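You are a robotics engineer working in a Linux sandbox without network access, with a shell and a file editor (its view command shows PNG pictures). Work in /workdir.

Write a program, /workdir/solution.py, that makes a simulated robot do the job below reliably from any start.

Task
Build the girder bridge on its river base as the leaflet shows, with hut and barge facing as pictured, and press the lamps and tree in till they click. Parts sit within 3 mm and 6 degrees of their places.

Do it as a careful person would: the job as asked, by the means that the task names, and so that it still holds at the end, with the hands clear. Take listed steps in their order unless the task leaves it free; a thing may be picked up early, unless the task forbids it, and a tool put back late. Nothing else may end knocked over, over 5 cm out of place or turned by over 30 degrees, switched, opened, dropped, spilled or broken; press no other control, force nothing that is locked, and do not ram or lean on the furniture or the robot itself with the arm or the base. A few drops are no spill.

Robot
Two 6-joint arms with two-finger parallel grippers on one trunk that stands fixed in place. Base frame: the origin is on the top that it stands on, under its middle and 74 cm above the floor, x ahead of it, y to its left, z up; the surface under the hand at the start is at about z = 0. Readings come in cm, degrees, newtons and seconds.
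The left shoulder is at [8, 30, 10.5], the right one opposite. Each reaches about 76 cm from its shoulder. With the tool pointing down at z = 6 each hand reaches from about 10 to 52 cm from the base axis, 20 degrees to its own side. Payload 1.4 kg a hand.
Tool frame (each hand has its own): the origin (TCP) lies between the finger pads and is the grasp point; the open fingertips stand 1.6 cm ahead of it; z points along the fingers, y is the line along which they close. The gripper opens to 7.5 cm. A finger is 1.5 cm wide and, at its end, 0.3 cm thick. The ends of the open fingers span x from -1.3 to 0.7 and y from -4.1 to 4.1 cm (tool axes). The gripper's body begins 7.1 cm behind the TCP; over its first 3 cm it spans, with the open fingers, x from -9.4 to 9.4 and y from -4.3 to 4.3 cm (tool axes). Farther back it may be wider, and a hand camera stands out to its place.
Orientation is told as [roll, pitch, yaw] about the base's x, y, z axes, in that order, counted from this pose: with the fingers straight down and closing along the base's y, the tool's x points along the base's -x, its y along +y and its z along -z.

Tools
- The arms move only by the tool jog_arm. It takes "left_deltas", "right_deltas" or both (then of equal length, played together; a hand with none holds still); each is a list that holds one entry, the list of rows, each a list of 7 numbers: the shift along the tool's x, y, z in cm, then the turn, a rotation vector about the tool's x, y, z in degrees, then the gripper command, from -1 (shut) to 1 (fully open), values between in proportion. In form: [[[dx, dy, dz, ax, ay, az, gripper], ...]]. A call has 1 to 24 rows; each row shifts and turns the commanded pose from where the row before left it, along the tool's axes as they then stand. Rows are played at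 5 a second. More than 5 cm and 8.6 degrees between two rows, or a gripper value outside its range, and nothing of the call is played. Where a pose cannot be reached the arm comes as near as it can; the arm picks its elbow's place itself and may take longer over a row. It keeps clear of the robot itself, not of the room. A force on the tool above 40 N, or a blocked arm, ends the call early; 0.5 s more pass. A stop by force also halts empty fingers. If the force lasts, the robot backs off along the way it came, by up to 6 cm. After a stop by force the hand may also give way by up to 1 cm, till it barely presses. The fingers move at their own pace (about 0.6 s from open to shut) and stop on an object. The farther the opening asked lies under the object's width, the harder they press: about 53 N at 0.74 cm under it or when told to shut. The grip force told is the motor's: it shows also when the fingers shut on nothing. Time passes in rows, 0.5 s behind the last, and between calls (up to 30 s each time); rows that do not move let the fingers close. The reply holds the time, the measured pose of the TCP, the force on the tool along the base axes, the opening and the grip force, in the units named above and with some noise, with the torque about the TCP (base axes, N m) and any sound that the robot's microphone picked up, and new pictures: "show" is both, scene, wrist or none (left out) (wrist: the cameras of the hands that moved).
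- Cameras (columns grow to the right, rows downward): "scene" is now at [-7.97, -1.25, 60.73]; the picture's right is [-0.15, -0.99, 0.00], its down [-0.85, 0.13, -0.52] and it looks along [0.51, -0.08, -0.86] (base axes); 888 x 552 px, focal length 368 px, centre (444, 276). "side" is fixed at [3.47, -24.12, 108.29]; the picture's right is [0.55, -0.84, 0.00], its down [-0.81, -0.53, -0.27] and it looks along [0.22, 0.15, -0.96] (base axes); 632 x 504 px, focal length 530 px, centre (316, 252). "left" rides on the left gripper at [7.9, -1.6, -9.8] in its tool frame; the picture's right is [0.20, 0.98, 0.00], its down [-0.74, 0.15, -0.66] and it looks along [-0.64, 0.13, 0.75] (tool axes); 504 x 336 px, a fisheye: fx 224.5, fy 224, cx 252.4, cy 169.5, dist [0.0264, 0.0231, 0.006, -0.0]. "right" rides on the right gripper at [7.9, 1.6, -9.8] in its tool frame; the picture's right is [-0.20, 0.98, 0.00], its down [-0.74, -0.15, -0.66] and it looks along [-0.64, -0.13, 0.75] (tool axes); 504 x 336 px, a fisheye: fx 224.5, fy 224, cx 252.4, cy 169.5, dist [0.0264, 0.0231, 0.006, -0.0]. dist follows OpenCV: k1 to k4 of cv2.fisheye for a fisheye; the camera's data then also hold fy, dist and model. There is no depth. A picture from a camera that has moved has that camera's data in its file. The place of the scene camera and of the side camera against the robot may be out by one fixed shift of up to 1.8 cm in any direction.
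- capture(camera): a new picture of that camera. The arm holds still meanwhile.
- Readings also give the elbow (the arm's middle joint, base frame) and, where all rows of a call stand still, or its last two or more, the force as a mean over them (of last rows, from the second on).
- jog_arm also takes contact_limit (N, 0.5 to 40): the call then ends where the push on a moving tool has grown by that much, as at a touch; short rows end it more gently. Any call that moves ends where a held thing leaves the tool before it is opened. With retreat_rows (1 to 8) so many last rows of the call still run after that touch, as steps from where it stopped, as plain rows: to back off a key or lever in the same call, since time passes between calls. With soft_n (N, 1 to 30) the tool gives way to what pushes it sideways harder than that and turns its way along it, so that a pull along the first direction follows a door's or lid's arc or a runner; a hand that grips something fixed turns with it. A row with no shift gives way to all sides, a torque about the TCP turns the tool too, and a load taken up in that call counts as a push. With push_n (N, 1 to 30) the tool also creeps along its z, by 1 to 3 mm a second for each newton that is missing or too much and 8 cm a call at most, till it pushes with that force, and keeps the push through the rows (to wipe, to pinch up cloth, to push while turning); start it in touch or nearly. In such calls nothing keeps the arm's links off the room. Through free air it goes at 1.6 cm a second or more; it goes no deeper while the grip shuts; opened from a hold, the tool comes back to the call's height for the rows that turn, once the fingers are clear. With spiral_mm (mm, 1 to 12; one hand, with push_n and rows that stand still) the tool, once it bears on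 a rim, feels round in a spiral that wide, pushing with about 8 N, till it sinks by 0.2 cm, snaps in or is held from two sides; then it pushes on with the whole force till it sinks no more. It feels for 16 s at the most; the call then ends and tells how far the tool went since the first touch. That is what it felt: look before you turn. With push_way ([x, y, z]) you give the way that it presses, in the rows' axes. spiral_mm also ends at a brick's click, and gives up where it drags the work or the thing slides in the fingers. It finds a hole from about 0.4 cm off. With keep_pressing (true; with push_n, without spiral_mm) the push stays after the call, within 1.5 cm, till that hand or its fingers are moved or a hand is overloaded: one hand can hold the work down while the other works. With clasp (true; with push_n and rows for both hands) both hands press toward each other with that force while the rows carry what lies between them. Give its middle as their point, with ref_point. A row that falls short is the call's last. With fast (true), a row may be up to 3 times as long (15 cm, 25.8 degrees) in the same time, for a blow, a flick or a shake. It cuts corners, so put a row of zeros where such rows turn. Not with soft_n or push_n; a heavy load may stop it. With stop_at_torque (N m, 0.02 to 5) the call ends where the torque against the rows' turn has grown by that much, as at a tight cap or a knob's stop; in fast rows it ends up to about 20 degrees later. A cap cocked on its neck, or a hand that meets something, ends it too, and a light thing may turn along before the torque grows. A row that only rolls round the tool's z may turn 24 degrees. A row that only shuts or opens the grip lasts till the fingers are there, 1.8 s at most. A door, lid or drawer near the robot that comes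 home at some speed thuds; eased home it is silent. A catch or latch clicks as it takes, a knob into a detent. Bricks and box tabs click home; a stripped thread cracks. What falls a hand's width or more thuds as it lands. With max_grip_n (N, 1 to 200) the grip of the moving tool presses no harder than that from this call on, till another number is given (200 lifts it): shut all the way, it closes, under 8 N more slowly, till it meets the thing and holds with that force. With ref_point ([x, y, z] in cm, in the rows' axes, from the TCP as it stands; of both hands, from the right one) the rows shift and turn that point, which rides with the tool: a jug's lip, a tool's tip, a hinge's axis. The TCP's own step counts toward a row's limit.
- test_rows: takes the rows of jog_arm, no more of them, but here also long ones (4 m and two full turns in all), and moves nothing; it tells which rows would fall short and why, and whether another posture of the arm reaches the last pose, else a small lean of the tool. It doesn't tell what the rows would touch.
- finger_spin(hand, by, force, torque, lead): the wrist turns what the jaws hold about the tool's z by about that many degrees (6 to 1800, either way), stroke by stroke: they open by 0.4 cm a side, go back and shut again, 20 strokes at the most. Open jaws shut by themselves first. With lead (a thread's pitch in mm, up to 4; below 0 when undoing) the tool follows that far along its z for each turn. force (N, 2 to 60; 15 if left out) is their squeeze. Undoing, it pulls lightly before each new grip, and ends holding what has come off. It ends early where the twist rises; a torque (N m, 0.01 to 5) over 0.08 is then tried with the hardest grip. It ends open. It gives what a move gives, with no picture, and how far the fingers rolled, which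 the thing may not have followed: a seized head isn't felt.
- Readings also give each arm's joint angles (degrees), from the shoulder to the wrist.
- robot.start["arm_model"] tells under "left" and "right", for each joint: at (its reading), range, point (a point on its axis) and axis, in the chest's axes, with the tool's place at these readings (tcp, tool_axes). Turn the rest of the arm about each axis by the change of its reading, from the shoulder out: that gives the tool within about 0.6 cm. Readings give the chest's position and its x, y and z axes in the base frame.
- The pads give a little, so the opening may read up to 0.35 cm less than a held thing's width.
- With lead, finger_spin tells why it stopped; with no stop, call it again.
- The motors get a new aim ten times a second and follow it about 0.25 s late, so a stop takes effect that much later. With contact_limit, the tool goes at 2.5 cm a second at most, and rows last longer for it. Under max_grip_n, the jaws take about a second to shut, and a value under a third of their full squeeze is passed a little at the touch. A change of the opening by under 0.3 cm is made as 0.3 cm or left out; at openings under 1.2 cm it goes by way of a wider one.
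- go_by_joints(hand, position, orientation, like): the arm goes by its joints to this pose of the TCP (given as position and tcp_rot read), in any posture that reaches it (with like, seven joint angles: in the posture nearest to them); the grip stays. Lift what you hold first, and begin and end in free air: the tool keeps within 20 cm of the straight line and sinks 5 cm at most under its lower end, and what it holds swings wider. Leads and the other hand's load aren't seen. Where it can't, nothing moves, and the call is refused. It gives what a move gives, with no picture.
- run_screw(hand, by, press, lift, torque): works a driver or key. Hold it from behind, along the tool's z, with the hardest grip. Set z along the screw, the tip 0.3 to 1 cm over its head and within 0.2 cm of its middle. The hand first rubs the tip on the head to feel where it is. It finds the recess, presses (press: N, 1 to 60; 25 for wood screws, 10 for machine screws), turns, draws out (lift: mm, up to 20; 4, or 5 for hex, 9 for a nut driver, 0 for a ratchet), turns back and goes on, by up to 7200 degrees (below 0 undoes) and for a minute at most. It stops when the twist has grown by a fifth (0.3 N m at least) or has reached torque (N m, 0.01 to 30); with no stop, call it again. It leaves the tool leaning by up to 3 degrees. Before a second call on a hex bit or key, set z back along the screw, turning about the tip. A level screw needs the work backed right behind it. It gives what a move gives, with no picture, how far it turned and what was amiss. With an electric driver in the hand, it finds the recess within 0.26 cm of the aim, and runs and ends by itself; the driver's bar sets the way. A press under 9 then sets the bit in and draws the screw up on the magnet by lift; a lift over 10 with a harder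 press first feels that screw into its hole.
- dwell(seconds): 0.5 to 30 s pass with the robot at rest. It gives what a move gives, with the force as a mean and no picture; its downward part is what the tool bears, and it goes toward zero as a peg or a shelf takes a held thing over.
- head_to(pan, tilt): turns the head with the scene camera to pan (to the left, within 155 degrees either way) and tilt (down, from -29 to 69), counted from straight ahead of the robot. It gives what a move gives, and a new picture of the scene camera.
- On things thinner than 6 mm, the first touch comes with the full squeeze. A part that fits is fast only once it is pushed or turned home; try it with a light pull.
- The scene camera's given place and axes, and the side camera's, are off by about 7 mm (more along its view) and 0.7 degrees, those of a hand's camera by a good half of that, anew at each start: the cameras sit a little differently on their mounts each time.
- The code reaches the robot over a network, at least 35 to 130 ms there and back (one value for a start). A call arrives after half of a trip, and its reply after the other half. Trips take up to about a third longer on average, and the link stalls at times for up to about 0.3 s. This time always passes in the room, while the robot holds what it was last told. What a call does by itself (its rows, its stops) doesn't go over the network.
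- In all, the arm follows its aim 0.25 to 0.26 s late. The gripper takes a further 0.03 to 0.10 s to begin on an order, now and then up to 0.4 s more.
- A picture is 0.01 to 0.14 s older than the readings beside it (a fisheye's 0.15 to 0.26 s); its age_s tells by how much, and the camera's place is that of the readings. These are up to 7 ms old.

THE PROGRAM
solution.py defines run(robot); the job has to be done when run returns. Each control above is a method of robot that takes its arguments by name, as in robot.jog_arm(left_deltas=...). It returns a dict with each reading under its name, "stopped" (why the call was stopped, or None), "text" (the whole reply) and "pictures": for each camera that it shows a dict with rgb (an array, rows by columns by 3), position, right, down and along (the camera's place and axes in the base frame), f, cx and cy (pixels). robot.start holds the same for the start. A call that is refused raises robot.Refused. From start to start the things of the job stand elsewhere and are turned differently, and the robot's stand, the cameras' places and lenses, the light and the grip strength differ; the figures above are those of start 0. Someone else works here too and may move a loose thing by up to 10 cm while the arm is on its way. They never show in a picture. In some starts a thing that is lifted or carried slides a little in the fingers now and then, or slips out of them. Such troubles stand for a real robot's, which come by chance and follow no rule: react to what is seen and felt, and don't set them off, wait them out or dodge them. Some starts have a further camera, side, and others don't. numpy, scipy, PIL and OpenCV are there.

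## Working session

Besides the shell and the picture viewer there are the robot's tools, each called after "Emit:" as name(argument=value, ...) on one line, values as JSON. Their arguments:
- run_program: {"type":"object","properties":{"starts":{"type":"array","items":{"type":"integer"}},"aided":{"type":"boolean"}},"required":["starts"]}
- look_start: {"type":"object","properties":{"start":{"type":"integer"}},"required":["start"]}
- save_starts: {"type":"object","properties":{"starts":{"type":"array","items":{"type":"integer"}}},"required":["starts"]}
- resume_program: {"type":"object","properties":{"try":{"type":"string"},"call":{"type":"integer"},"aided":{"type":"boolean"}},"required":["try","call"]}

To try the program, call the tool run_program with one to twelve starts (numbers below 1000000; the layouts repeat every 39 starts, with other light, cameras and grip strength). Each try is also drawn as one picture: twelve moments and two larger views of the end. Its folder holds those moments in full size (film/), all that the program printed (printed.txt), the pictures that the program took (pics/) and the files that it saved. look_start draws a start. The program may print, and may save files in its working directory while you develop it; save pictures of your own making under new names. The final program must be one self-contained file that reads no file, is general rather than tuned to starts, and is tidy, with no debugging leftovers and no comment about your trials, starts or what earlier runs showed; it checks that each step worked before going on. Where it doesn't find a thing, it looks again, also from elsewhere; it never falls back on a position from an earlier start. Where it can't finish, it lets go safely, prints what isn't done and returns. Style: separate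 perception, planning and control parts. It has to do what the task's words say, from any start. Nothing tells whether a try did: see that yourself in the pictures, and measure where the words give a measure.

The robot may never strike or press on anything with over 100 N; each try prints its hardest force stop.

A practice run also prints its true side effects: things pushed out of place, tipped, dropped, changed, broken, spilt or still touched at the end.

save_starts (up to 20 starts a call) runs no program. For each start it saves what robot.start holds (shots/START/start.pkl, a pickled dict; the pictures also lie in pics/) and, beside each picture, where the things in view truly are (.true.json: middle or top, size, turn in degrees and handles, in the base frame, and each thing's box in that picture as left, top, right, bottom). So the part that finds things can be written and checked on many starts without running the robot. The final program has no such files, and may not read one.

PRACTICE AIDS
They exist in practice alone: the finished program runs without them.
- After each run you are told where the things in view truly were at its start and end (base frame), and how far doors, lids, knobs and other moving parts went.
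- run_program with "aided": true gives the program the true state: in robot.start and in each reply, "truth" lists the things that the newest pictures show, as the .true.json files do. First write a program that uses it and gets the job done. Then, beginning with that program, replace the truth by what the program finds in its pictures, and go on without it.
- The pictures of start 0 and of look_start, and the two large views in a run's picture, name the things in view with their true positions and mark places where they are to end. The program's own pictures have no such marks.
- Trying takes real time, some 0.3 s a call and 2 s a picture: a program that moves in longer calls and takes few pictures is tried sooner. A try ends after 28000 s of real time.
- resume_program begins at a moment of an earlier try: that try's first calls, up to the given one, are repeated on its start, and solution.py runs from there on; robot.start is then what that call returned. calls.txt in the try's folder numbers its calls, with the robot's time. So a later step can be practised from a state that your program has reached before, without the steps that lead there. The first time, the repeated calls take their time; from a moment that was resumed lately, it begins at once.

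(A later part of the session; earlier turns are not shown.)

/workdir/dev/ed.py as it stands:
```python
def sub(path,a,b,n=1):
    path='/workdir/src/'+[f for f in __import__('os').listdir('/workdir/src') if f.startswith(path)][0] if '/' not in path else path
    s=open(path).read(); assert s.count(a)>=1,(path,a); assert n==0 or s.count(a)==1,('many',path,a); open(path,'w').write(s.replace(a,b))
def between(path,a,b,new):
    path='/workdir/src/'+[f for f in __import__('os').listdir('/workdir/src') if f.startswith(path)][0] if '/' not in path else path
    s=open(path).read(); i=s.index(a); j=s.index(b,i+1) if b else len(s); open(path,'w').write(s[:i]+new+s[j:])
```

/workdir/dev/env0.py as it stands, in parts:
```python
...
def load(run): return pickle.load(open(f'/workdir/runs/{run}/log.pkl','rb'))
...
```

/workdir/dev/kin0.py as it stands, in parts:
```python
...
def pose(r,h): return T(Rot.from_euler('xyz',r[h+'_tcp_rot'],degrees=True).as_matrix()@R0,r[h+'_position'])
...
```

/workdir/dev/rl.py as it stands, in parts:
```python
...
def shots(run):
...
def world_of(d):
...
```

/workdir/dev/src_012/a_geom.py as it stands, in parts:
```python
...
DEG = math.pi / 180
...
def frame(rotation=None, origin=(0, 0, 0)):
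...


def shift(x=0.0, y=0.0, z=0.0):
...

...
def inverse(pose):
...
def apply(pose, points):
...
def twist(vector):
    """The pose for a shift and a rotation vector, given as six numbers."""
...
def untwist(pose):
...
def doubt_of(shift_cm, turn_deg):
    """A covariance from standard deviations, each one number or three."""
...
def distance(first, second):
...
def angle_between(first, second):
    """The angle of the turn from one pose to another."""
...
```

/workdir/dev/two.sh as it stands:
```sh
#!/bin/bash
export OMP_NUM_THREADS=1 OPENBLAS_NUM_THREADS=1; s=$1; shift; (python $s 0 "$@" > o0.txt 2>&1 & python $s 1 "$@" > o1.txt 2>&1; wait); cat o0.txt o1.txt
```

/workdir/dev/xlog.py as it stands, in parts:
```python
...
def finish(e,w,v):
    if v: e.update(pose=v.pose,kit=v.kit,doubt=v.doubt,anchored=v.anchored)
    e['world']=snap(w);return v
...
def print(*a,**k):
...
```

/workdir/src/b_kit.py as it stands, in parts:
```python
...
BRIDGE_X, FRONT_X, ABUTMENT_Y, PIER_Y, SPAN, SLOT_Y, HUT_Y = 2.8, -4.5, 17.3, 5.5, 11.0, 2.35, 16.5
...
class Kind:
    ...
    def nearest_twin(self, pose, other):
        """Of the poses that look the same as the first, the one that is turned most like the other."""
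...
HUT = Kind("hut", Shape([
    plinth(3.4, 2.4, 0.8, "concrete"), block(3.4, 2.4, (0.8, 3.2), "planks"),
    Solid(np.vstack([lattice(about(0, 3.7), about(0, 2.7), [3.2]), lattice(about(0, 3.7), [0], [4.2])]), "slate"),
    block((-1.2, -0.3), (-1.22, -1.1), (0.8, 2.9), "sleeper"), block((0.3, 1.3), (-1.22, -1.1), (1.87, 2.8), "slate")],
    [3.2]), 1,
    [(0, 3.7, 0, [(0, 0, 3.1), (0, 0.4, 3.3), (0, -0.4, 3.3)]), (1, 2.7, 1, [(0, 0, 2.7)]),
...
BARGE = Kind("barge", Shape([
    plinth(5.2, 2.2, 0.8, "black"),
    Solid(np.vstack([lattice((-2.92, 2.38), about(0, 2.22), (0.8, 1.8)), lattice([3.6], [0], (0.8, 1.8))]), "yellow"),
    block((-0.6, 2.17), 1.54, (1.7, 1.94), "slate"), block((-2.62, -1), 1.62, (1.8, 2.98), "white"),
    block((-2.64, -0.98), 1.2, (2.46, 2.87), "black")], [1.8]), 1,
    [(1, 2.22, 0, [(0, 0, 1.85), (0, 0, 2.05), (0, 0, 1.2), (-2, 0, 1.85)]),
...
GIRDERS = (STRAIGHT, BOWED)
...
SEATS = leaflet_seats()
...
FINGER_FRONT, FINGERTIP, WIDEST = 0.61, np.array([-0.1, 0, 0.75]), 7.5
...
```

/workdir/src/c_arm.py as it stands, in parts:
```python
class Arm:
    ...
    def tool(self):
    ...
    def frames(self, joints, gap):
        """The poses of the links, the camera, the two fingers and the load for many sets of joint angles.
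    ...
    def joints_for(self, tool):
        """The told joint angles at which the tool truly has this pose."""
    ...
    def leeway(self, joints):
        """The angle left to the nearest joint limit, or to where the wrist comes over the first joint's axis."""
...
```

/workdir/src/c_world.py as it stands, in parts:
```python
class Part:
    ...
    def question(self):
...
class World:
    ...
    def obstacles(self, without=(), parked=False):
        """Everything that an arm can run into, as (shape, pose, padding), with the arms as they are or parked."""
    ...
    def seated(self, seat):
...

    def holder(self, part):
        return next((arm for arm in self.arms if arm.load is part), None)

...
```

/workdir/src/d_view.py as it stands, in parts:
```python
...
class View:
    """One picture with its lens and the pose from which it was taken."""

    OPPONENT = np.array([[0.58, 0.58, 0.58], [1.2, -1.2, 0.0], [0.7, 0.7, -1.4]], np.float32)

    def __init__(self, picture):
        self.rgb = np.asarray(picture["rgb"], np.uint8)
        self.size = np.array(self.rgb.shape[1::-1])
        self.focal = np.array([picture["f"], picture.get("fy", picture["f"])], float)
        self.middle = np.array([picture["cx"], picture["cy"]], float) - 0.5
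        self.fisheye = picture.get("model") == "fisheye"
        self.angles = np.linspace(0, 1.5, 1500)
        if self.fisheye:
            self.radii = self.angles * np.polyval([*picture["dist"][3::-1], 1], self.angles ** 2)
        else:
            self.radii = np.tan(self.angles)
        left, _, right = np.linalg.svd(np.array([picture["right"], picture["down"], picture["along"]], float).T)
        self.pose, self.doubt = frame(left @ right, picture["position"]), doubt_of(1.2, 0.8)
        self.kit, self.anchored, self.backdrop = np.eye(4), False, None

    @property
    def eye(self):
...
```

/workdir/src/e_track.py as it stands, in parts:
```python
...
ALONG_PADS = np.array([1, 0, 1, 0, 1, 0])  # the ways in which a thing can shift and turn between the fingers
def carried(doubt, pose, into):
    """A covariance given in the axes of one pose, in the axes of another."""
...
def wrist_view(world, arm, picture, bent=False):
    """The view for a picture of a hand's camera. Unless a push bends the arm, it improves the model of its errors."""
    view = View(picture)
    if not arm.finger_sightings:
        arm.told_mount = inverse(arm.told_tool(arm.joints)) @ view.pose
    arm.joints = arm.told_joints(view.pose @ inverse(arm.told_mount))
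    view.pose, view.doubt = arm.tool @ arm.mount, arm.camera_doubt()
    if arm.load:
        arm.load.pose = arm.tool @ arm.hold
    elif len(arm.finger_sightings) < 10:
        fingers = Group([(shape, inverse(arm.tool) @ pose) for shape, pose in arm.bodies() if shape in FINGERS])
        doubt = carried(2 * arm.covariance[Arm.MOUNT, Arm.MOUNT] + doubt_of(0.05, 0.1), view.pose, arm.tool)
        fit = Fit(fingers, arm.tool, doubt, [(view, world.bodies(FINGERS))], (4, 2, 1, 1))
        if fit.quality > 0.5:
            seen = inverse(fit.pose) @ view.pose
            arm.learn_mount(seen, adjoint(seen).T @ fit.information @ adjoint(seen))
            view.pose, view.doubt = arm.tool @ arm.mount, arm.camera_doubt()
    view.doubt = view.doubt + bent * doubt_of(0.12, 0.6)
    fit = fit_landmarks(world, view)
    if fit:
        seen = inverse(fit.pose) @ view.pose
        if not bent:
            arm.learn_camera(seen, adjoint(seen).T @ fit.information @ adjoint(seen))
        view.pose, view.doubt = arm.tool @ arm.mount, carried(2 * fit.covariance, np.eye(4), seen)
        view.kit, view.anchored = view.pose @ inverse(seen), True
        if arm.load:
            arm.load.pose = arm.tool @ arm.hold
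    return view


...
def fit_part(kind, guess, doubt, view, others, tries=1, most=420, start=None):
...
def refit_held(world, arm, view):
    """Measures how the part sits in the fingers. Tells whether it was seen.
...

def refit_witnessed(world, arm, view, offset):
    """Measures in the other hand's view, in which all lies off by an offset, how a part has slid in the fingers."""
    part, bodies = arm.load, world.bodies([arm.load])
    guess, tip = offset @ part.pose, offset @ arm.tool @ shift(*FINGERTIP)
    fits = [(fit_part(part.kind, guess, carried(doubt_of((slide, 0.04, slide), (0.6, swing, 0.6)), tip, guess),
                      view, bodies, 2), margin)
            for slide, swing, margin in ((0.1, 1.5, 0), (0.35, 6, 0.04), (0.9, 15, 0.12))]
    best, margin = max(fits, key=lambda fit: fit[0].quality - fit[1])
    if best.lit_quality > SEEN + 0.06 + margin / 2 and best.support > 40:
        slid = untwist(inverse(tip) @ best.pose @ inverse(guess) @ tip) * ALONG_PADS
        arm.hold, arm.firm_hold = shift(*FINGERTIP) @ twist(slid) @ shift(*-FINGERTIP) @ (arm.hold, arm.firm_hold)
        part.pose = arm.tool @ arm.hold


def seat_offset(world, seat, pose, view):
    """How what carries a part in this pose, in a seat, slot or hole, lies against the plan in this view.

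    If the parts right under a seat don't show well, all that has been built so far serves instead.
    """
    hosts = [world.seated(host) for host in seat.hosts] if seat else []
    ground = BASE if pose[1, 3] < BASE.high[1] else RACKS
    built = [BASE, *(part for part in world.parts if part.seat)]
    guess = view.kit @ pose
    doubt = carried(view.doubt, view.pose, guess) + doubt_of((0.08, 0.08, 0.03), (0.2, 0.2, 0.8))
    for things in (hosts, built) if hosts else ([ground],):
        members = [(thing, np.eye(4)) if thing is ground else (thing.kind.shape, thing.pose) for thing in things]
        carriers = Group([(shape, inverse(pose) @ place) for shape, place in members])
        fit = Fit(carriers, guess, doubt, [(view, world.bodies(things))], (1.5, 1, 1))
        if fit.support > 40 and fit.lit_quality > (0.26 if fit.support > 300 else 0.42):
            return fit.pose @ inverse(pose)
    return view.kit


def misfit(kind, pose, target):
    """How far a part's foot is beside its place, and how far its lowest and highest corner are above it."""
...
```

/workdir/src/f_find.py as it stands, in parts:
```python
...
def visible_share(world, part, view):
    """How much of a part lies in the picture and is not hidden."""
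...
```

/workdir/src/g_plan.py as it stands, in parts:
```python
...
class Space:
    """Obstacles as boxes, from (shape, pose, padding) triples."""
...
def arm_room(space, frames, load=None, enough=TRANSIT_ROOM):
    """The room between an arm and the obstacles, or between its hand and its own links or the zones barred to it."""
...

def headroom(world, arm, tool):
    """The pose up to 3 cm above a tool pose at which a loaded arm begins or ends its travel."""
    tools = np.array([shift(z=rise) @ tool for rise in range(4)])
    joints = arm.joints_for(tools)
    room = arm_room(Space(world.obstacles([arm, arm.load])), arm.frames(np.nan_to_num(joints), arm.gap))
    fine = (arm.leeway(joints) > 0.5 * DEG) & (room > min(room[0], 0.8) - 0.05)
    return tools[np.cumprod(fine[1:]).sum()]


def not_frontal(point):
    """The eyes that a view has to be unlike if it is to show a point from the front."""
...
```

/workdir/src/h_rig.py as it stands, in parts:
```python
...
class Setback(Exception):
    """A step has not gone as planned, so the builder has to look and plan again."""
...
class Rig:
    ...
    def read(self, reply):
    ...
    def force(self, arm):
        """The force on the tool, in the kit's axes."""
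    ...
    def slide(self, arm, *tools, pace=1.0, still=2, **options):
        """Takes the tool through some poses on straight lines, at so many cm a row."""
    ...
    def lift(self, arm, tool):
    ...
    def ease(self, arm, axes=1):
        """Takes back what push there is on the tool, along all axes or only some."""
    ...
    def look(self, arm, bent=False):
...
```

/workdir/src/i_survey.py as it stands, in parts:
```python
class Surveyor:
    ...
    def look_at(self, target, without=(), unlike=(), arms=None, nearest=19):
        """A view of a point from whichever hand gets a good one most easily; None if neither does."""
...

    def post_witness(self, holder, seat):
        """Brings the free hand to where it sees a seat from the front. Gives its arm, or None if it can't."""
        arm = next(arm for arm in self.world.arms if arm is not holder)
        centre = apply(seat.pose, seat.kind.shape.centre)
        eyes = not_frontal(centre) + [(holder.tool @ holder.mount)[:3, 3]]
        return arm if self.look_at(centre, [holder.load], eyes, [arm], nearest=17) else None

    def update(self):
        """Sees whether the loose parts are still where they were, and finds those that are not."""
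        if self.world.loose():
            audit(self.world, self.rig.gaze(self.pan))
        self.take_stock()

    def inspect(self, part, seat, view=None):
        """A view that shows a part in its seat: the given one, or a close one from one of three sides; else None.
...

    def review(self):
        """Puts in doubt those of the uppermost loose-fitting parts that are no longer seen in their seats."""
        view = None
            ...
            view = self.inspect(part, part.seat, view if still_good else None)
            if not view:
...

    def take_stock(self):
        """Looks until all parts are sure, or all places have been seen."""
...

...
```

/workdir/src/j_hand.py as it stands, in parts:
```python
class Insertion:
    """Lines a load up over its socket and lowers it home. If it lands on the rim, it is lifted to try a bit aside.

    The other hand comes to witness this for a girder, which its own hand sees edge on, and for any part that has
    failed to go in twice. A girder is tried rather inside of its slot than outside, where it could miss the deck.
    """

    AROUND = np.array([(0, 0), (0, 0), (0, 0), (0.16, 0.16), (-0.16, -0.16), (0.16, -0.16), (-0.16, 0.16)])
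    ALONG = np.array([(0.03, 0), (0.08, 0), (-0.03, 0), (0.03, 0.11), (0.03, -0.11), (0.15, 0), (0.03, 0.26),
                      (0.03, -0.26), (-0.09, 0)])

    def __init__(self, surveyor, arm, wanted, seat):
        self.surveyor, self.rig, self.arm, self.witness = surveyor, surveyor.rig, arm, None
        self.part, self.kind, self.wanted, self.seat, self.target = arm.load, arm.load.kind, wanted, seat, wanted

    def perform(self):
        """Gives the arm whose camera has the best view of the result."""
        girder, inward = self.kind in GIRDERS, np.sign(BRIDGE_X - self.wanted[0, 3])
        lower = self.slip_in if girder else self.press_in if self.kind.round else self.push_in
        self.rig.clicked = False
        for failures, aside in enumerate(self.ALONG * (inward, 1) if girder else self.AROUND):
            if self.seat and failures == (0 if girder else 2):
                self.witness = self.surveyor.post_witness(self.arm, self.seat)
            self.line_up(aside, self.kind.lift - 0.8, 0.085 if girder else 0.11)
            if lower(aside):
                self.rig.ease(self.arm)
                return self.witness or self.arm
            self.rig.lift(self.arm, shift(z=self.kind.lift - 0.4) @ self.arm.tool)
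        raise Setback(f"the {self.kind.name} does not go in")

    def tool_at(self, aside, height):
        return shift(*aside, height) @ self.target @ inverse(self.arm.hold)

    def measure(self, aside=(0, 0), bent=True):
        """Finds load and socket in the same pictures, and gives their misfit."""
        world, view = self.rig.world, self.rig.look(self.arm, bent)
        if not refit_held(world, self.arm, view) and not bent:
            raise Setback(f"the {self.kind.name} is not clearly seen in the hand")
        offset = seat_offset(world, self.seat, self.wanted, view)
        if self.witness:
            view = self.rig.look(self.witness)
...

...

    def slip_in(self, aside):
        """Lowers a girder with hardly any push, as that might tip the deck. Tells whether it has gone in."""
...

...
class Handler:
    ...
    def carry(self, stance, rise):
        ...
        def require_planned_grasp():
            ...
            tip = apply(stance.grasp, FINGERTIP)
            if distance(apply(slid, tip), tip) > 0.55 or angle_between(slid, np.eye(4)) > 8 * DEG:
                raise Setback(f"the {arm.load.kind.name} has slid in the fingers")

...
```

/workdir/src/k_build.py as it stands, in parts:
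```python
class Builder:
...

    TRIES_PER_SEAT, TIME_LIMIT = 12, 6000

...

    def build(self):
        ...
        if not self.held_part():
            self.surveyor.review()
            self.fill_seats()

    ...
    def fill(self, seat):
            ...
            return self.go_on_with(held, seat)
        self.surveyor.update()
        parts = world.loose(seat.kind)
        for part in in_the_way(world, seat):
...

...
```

```bash
cd /workdir/dev; grep -B4 UNSEATED ../runs/017_start230/log.txt ../runs/017_start176/log.txt | cut -c18-150 | grep -v "land"; cat > e3.py <<'E'
from ed import *
sub('d_','''        self.kit, self.anchored, self.backdrop = np.eye(4), False, None
''','''        self.kit, self.backdrop = np.eye(4), None
''')
sub('d_','''    """One picture with its lens and the pose from which it was taken."""
''','''    """One picture with its lens, the pose from which it was taken and the covariance of that pose (doubt).

    kit is how the kit lies against the plan in this view. backdrop may be an earlier view from the same pose, so
    that edges which were there already count for less.
    """
''')
sub('e_','view.kit, view.anchored = view.pose @ inverse(seen), True','view.kit = view.pose @ inverse(seen)')
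between('e_','def refit_witnessed(','def seat_offset(','''def refit_witnessed(world, arm, view, offset):
    """Measures how a girder has slid in the fingers, in a view of the other hand in which all lies off by offset."""
    part, bodies = arm.load, world.bodies([arm.load])
    guess, tip = offset @ part.pose, offset @ arm.tool @ shift(*FINGERTIP)

    def fit(slide, swing):
        doubt = carried(doubt_of((slide, 0.04, slide), (0.6, swing, 0.6)), tip, guess)
        return fit_part(part.kind, guess, doubt, view, bodies, 2)

    options = (fit(0.1, 1.5), 0), (fit(0.35, 6), 0.04), (fit(0.9, 15), 0.11)
    best, margin = max(options, key=lambda option: option[0].quality - option[1])
    if best.lit_quality > 0.27 + 1.2 * margin and best.support > 40:
        slid = untwist(inverse(tip) @ best.pose @ inverse(guess) @ tip) * ALONG_PADS
        slid = shift(*FINGERTIP) @ twist(slid) @ shift(*-FINGERTIP)
        arm.hold, part.pose = slid @ arm.hold, arm.tool @ slid @ arm.hold
        if margin:
            arm.firm_hold = slid @ arm.firm_hold


''')
between('i_','    def post_witness(','    def update(self):','''    def look_on(self, arm, part, seat):
        """Brings a free hand to where it sees from the front how a part goes into its seat. Gives its view or None."""
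        centre = apply(seat.pose, seat.kind.shape.centre)
        return self.look_at(centre, [part], not_frontal(centre), [arm], nearest=17)

''')
between('i_','    def review(self):','    def take_stock(','''    def review(self, seats):
        """Vacates those of the seats in which their parts are no longer seen. Tells whether all are filled."""
        world, view = self.world, None
        for part in filter(None, map(world.seated, seats)):
            still_good = view and distance(view.eye, part.centre) < 27 and visible_share(world, part, view) > 0.6
            view = self.inspect(part, part.seat, view if still_good else None)
            if not view:
                world.vacate(part.seat)
        return all(map(world.seated, seats))

''')
sub('c_world','    def holder(self, part):','''    def vacate(self, seat):
        """Puts the part in a seat in doubt, and all that it carried."""
        if part := self.seated(seat):
            part.question()
        for other in SEATS:
            if seat in other.hosts:
                self.vacate(other)

    def holder(self, part):''')
sub('k_','self.surveyor.review()','self.surveyor.review([seat for seat in SEATS if seat.kind in (*GIRDERS, BARGE, HUT)])')
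sub('k_','''        self.surveyor.update()
''','''        if self.tries[seat] > 1 and not self.surveyor.review(seat.hosts):
            raise Setback("what is to carry the part has come loose")
        self.surveyor.update()
''')
sub('k_','12, 6000','12, 3600')
between('j_','class Insertion:','    def slip_in(','''class Insertion:
    """Lines a load up over its socket and lowers it home. If it lands on the rim, it is lifted to try a bit aside.

    The hand that holds a girder sees it edge on, so the other hand comes to witness how it goes into its deck.
    A girder is tried rather inside of its slot than outside, where it could miss the deck.
    """

    AROUND = np.array([(0, 0), (0, 0), (0.16, 0.16), (-0.16, -0.16), (0.16, -0.16), (-0.16, 0.16)])
    ALONG = np.array([(0.03, 0), (0.08, 0), (-0.03, 0), (0.03, 0.11), (0.03, -0.11), (0.15, 0), (0.03, 0.26),
                      (0.03, -0.26)])

    def __init__(self, surveyor, arm, wanted, seat):
        self.surveyor, self.rig, self.arm, self.backdrop = surveyor, surveyor.rig, arm, None
        self.witness = next(other for other in surveyor.world.arms if other is not arm)
        self.part, self.kind, self.wanted, self.seat, self.target = arm.load, arm.load.kind, wanted, seat, wanted

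    def perform(self):
        """Gives the arm whose camera has the best view of the result."""
        girder, inward = self.kind in GIRDERS, np.sign(BRIDGE_X - self.wanted[0, 3])
        lower = self.slip_in if girder else self.press_in if self.kind.round else self.push_in
        if girder and self.seat:
            self.backdrop = self.surveyor.look_on(self.witness, self.part, self.seat)
        self.rig.clicked = False
        for aside in self.ALONG * (inward, 1) if girder else self.AROUND:
            self.line_up(aside, self.kind.lift - 0.8, 0.085 if girder else 0.11)
            if lower(aside):
                self.rig.ease(self.arm)
                return self.witness if self.backdrop else self.arm
            self.rig.lift(self.arm, shift(z=self.kind.lift - 0.4) @ self.arm.tool)
        raise Setback(f"the {self.kind.name} does not go in")

    def tool_at(self, aside, height):
        return shift(*aside, height) @ self.target @ inverse(self.arm.hold)

    def measure(self, aside=(0, 0), bent=True):
        """Finds load and socket in the same pictures, and gives their misfit."""
        world, view = self.rig.world, self.rig.look(self.arm, bent)
        if not refit_held(world, self.arm, view) and not bent:
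            raise Setback(f"the {self.kind.name} is not clearly seen in the hand")
        offset = seat_offset(world, self.seat, self.wanted, view)
        if self.backdrop:
            view = self.rig.look(self.witness)
            other_offset = seat_offset(world, self.seat, self.wanted, view)
            view.backdrop = self.backdrop
            refit_witnessed(world, self.arm, view, other_offset @ inverse(offset))
        target = offset @ self.wanted
        self.target = self.kind.nearest_twin(target, self.part.pose) if self.kind.round else target
        return misfit(self.kind, self.part.pose, shift(*aside) @ self.target)

    def line_up(self, aside, height, tolerance):
        """Each correction comes down from above, so that the joints' friction acts as it will in lowering."""
        for _ in range(6):
            self.rig.slide(self.arm, self.tool_at(aside, height + 0.7), self.tool_at(aside, height), pace=0.35)
            if np.linalg.norm(self.rig.force(self.arm)) > 12:
                raise Setback("the hand has met something")
            beside, lowest, _ = self.measure(aside, bent=False)
            if beside < tolerance and lowest > self.kind.depth:
                break

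''')
sub('g_','''def headroom(world, arm, tool):''','''def hand_fits(world, arm, tool):
    """Whether an arm can take a tool pose with its load, and has room there."""
    joints = arm.joints_for(tool[None])
    space = Space(world.obstacles([arm, arm.load], parked=True))
    return arm.leeway(joints)[0] > -3 * DEG and arm_room(space, arm.frames(joints, arm.gap))[0] > -0.2


def headroom(world, arm, tool):''')
sub('j_','''            if distance(apply(slid, tip), tip) > 0.55 or angle_between(slid, np.eye(4)) > 8 * DEG:
''','''            if (distance(apply(slid, tip), tip) > 0.55 or angle_between(slid, np.eye(4)) > 8 * DEG
                    or not hand_fits(self.world, arm, wanted @ inverse(arm.hold))):
''')
E
python e3.py; sed -i 's/,anchored=v.anchored//' xlog.py
cat > t100.py <<'E'
from rl import *
R=[]
for d in sorted(glob.glob('/workdir/runs/01[567]_start*'))[int(sys.argv[1])::2]:
    L=shots(d.split('/')[-1]);prev=None
    for i,e in enumerate(L):
        w=world_of(e['world']);cur=None
        for h in w.arms:
            if not h.load: continue
            for s in SEATS:
                if s.kind is h.load.kind and distance(s.pose[:2,3],h.load.pose[:2,3])<1.5:
                    cur=s
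                    if prev is s: continue
                    T=s.kind.nearest_twin(s.pose,h.load.pose)
                    if s.kind in GIRDERS: T=frame(h.load.pose[:3,:3],T[:3,3])
                    R.append((round(float(h.leeway(h.joints_for(T@inverse(h.hold)))/DEG),1),bool(hand_fits(w,h,T@inverse(h.hold))),d[-12:-9]+'/'+d[-3:],i,s.name[-8:]))
        prev=cur
print(len(R),sorted(R)[:6],[r for r in R if not r[1]])
E
./two.sh t100.py
```

```text
230/log.txt-      fit hut q0.59 n104/0.60 [-1.3  -0.35  1.47 -0.96  1.34 -0.21]
230/log.txt-      fit hut q0.59 n104/0.60 [-1.3  -0.35  1.47 -0.96  1.34 -0.21]
230/log.txt-      fit hut q0.59 n104/0.61 [-0.08 -0.11  0.1  -0.18  0.05 -0.05]
230/log.txt-      fit hut q0.58 n102/0.60 [ 0.93  0.08  0.8   0.54 -1.3  -0.14]
230/log.txt:  UNSEATED hut

230/log.txt-      fit hut q0.39 n90/0.39 [ 0.28 -0.62  0.95 -0.17  0.31  0.39]
230/log.txt-      fit hut q0.39 n90/0.39 [ 0.28 -0.61  0.94 -0.16  0.32  0.39]
230/log.txt-      fit hut q0.39 n91/0.39 [ 0.01 -0.1   0.09 -0.03 -0.01  0.05]
230/log.txt-      fit hut q0.53 n71/0.53 [-0.28  0.13  0.27  0.22 -0.22  0.49]
230/log.txt:  UNSEATED hut

230/log.txt-      fit hut q0.39 n96/0.39 [-0.46 -0.84  0.62 -0.46  0.42  0.62]
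230/log.txt-      fit hut q0.40 n96/0.40 [-0.46 -0.85  0.66 -0.42  0.43  0.6 ]
230/log.txt-      fit hut q0.40 n97/0.40 [-0.15 -0.21  0.07 -0.14  0.15  0.23]
230/log.txt-      fit hut q0.52 n72/0.52 [ 0.27  0.43  0.24  0.62 -0.39  0.71]
230/log.txt:  UNSEATED hut

230/log.txt-      fit hut q0.44 n84/0.44 [ 0.22 -0.03 -0.05 -0.34 -0.04  0.34]
230/log.txt-      fit hut q0.44 n84/0.44 [ 0.22 -0.03 -0.05 -0.35 -0.04  0.34]
230/log.txt-      fit hut q0.44 n84/0.44 [ 0.02 -0.04  0.01 -0.06 -0.02  0.04]
230/log.txt-      fit hut q0.56 n68/0.56 [-0.25  0.05 -0.    0.3   0.07  0.45]
230/log.txt:  UNSEATED hut

176/log.txt-      fit group q0.31 n228/0.32 [-0.04 -0.56  0.07  0.07 -0.01 -0.26]
176/log.txt-      fit group q0.52 n1237/0.53 [ 0.06 -0.09  0.08  0.1  -0.01 -0.  ]
176/log.txt-      fit straight girder q0.58 n110/0.59 [ 0.39  0.91  2.21 -3.77 -1.58  1.95]
176/log.txt-      fit straight girder q0.58 n110/0.59 [ 0.37  0.92  2.23 -3.78 -1.57  1.94]
176/log.txt:  UNSEATED front left straight girder
288 [(-3.1, False, '015/164', 105, 'ght deck'), (-2.2, True, '015/171', 102, 'ght deck'), (-1.8, True, '015/171', 157, 't girder'), (1.3, True, '015/171', 145, 't girder'), (1.7, True, '015/190', 158, 't girder'), (2.1, True, '015/157', 90, 'dle deck')] [(-3.1, False, '015/164', 105, 'ght deck'), (9.2, False, '016/176', 219, 'barge'), (6.2, False, '017/176', 673, 'barge'), (9.9, False, '017/194', 198, 't girder')]
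279 [(-23.3, False, '017/230', 231, 'hut'), (1.5, True, '017/188', 276, 'tree'), (2.4, True, '016/188', 88, 'dle deck'), (2.6, True, '015/160', 96, 'eft deck'), (2.6, True, '016/188', 192, 'd girder'), (3.3, True, '016/213', 185, 'barge')] [(-23.3, False, '017/230', 231, 'hut')]
```

```bash
cd /workdir; awk 'length>120{print FILENAME":"FNR": "$0}' src/*.py | cut -c5-; grep -n "\bdistance = \|\bdistance, " src/*.py; sed -n 1,45p src/a_geom.py; cat > dev/lint.py <<'E'
import ast,re,collections,glob,builtins
s='\n\n\n'.join(open(f).read().strip('\n') for f in sorted(glob.glob('/workdir/src/*.py')));t=ast.parse(s)
top={n.name for n in t.body if isinstance(n,(ast.FunctionDef,ast.ClassDef))}
loads=collections.Counter([n.id for n in ast.walk(t) if isinstance(n,ast.Name) and isinstance(n.ctx,ast.Load)]+[n.attr for n in ast.walk(t) if isinstance(n,ast.Attribute) and isinstance(n.ctx,ast.Load)])
st={n.id for n in ast.walk(t) if isinstance(n,ast.Name) and isinstance(n.ctx,ast.Store)}|{n.attr for n in ast.walk(t) if isinstance(n,ast.Attribute) and isinstance(n.ctx,ast.Store)}|{n.name for n in ast.walk(t) if isinstance(n,(ast.FunctionDef,ast.ClassDef))}|{(a.asname or a.name) for n in ast.walk(t) if isinstance(n,(ast.Import,ast.ImportFrom)) for a in n.names}
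print('unused',[x for x in st if not loads[x]])
args={n.arg for n in ast.walk(t) if isinstance(n,ast.arg)}
print('undefined',{n.id for n in ast.walk(t) if isinstance(n,ast.Name) and n.id not in st|args and not hasattr(builtins,n.id)})
for f in ast.walk(t):
    if isinstance(f,ast.FunctionDef):
        S={n.id for n in ast.walk(f) if isinstance(n,ast.Name) and isinstance(n.ctx,ast.Store)}|{n.arg for n in ast.walk(f) if isinstance(n,ast.arg)};L={n.id for n in ast.walk(f) if isinstance(n,ast.Name) and isinstance(n.ctx,ast.Load)}
        if S&top or S-L-{'_','self'}: print(f.name,'shadows',S&top,'unused',S-L-{'_','self'})
E
python dev/lint.py
```

```text
b_kit.py:133:         points = apply(pose, self.shape.edges[:, :1] + np.diff(self.shape.edges, axis=1) * np.linspace(0, 1, 25)[:, None])
c_world.py:55:         return ([(*body, 0.0) for body in self.fixtures() + [(self.LOW_AIR, np.eye(4))] * self.wary if body[0] not in without]
d_view.py:160:         return table.ravel()[np.clip(offsets, 0, table.shape[1] - 1) + np.arange(self.count) * table.shape[1]] @ self.weight
e_track.py:39:     view.pose, view.doubt = (world.stand @ told, doubt_of(1.4, 0.9)) if first else (world.head @ told, doubt_of(0.3, 0.4))
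f_find.py:50:             excess[paint == number] -= np.median([*excess[(paint == number) & (self.weight > 0)], *[nominal] * 9], axis=0)
f_find.py:81:         rows, columns = middle + stride * (np.array(np.unravel_index(scores.argmax(axis=1), windows.shape[:2])) - self.PLAY)
f_find.py:82:         return [(scores[n].max(), kind, turn(2, math.atan2(sight[1], sight[0])) @ poses[n], self.points[rows[n], columns[n]])
f_find.py:170:         on_table = np.all(np.abs(apply(fit.pose, kind.mass_centre) - TABLE.centre)[:2] < (TABLE.high - TABLE.centre)[:2])
f_find.py:178:         return self.kind is other.kind and angle_between(self.kind.nearest_twin(self.pose, other.pose), other.pose) < 30 * DEG
f_find.py:186:             for score, kind, pose, point in guesses[:8] if score > max((0.75 if len(kinds) > 2 else 0.5) * guesses[0][0], 1.4)]
g_plan.py:543:     goals = [stop for stop in stopovers(world, part, 12) if all(distance(stop.rests[0, :3, 3], point) > 19 for point in away_from)]
i_survey.py:27:         options = [(cost + 0.5 * (joint_distance(arm.joints, arm.parked) < 3), arm, joints) for arm in arms or world.arms
i_survey.py:28:                    for cost, joints in itertools.islice(plan_views(world, arm, target, nearest, without, unlike), 0, 9, 4)]
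i_survey.py:89:         """Looks closely at a doubtful part, and settles what it and others near it are, if the view is enough for that."""
i_survey.py:111:         places = lattice(np.arange(TABLE.low[0] + 2, TABLE.high[0] - 2, 2.5), np.arange(CABLES_Y - 8, TABLE.high[1], 2.5), [1.2])
k_build.py:72:         """Picks up a part that lies awkwardly in whatever way it can, or else moves what crowds the parts or the seat."""
src/a_geom.py:217:    """Follows unit rays into (shape, pose) pairs: inverse distance, body, paint and normal of what is hit."""
src/d_view.py:112:        distance = np.linalg.norm(sight, axis=1)
src/d_view.py:128:        distance = 1 / (nearness + 1e-6) - 0.25 * own
src/g_plan.py:86:        distance = outside + np.minimum(beyond.max(axis=1).min(axis=1), 0) - self.padding[box] - probe.room[cluster]
"""Builds the girder bridge kit with two arms.

The file has five parts: geometry, the description of kit and robot, perception, planning and control.
Lengths are in cm and angles in radians. Poses are 4x4 matrices in the kit's frame, except for "told" poses,
which are the robot's own readings in its base frame.
"""
import functools
import itertools
import math
import os
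import re

os.environ.setdefault("OPENBLAS_NUM_THREADS", "1")

import cv2
import numpy as np
from scipy.sparse import csr_array
from scipy.sparse.csgraph import dijkstra
from scipy.spatial import ConvexHull

cv2.setNumThreads(1)
RANDOM = np.random.default_rng(0)
DEG = math.pi / 180
UP = np.array([0.0, 0.0, 1.0])
HANDS = ("left", "right")


# ======================================================================================================
# Geometry
# ======================================================================================================

def frame(rotation=None, origin=(0, 0, 0)):
    pose = np.eye(4)
    if rotation is not None:
        pose[:3, :3] = rotation
    pose[:3, 3] = origin
    return pose


def shift(x=0.0, y=0.0, z=0.0):
    return frame(None, (x, y, z))


def turn(axis, angle):
    """Rotation about coordinate axis 0, 1 or 2 as a pose; an array of angles gives an array of poses."""
unused ['__init__', 'run', '_']
undefined {'setback', 'refusal'}
skin shadows {'grid'} unused set()
plan_transfer shadows {'girder'} unused set()
_spread shadows {'distance', 'facing'} unused set()
_expect shadows {'distance', 'facing'} unused set()
clearance shadows {'distance'} unused set()
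__init__ shadows {'stopovers'} unused set()
perform shadows {'girder'} unused set()
```

```bash
cd /workdir; ls; wc -l src/*.py; awk 'length>120 {print FILENAME": "FNR": "$0}' src/*.py; python dev/lint.py
```

```text
dev
log.pkl
log.txt
pics
runs
shots
solution.py
src
src_bak015
src_bak016
start0
surv.py
v
   254 src/a_geom.py
   281 src/b_kit.py
   171 src/c_arm.py
    86 src/c_world.py
   226 src/d_view.py
   211 src/e_track.py
   256 src/f_find.py
   572 src/g_plan.py
   152 src/h_rig.py
   131 src/i_survey.py
   217 src/j_hand.py
   154 src/k_build.py
  2711 total
src/b_kit.py: 133:         points = apply(pose, self.shape.edges[:, :1] + np.diff(self.shape.edges, axis=1) * np.linspace(0, 1, 25)[:, None])
src/c_world.py: 55:         return ([(*body, 0.0) for body in self.fixtures() + [(self.LOW_AIR, np.eye(4))] * self.wary if body[0] not in without]
src/d_view.py: 160:         return table.ravel()[np.clip(offsets, 0, table.shape[1] - 1) + np.arange(self.count) * table.shape[1]] @ self.weight
src/e_track.py: 39:     view.pose, view.doubt = (world.stand @ told, doubt_of(1.4, 0.9)) if first else (world.head @ told, doubt_of(0.3, 0.4))
src/f_find.py: 50:             excess[paint == number] -= np.median([*excess[(paint == number) & (self.weight > 0)], *[nominal] * 9], axis=0)
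src/f_find.py: 81:         rows, columns = middle + stride * (np.array(np.unravel_index(scores.argmax(axis=1), windows.shape[:2])) - self.PLAY)
src/f_find.py: 82:         return [(scores[n].max(), kind, turn(2, math.atan2(sight[1], sight[0])) @ poses[n], self.points[rows[n], columns[n]])
src/f_find.py: 170:         on_table = np.all(np.abs(apply(fit.pose, kind.mass_centre) - TABLE.centre)[:2] < (TABLE.high - TABLE.centre)[:2])
src/f_find.py: 178:         return self.kind is other.kind and angle_between(self.kind.nearest_twin(self.pose, other.pose), other.pose) < 30 * DEG
src/f_find.py: 186:             for score, kind, pose, point in guesses[:8] if score > max((0.75 if len(kinds) > 2 else 0.5) * guesses[0][0], 1.4)]
src/g_plan.py: 543:     goals = [stop for stop in stopovers(world, part, 12) if all(distance(stop.rests[0, :3, 3], point) > 19 for point in away_from)]
src/i_survey.py: 27:         options = [(cost + 0.5 * (joint_distance(arm.joints, arm.parked) < 3), arm, joints) for arm in arms or world.arms
src/i_survey.py: 28:                    for cost, joints in itertools.islice(plan_views(world, arm, target, nearest, without, unlike), 0, 9, 4)]
src/i_survey.py: 89:         """Looks closely at a doubtful part, and settles what it and others near it are, if the view is enough for that."""
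src/i_survey.py: 111:         places = lattice(np.arange(TABLE.low[0] + 2, TABLE.high[0] - 2, 2.5), np.arange(CABLES_Y - 8, TABLE.high[1], 2.5), [1.2])
src/k_build.py: 72:         """Picks up a part that lies awkwardly in whatever way it can, or else moves what crowds the parts or the seat."""
unused ['run', '_', '__init__']
undefined {'setback', 'refusal'}
skin shadows {'grid'} unused set()
plan_transfer shadows {'girder'} unused set()
_spread shadows {'facing', 'distance'} unused set()
_expect shadows {'facing', 'distance'} unused set()
clearance shadows {'distance'} unused set()
__init__ shadows {'stopovers'} unused set()
perform shadows {'girder'} unused set()
```

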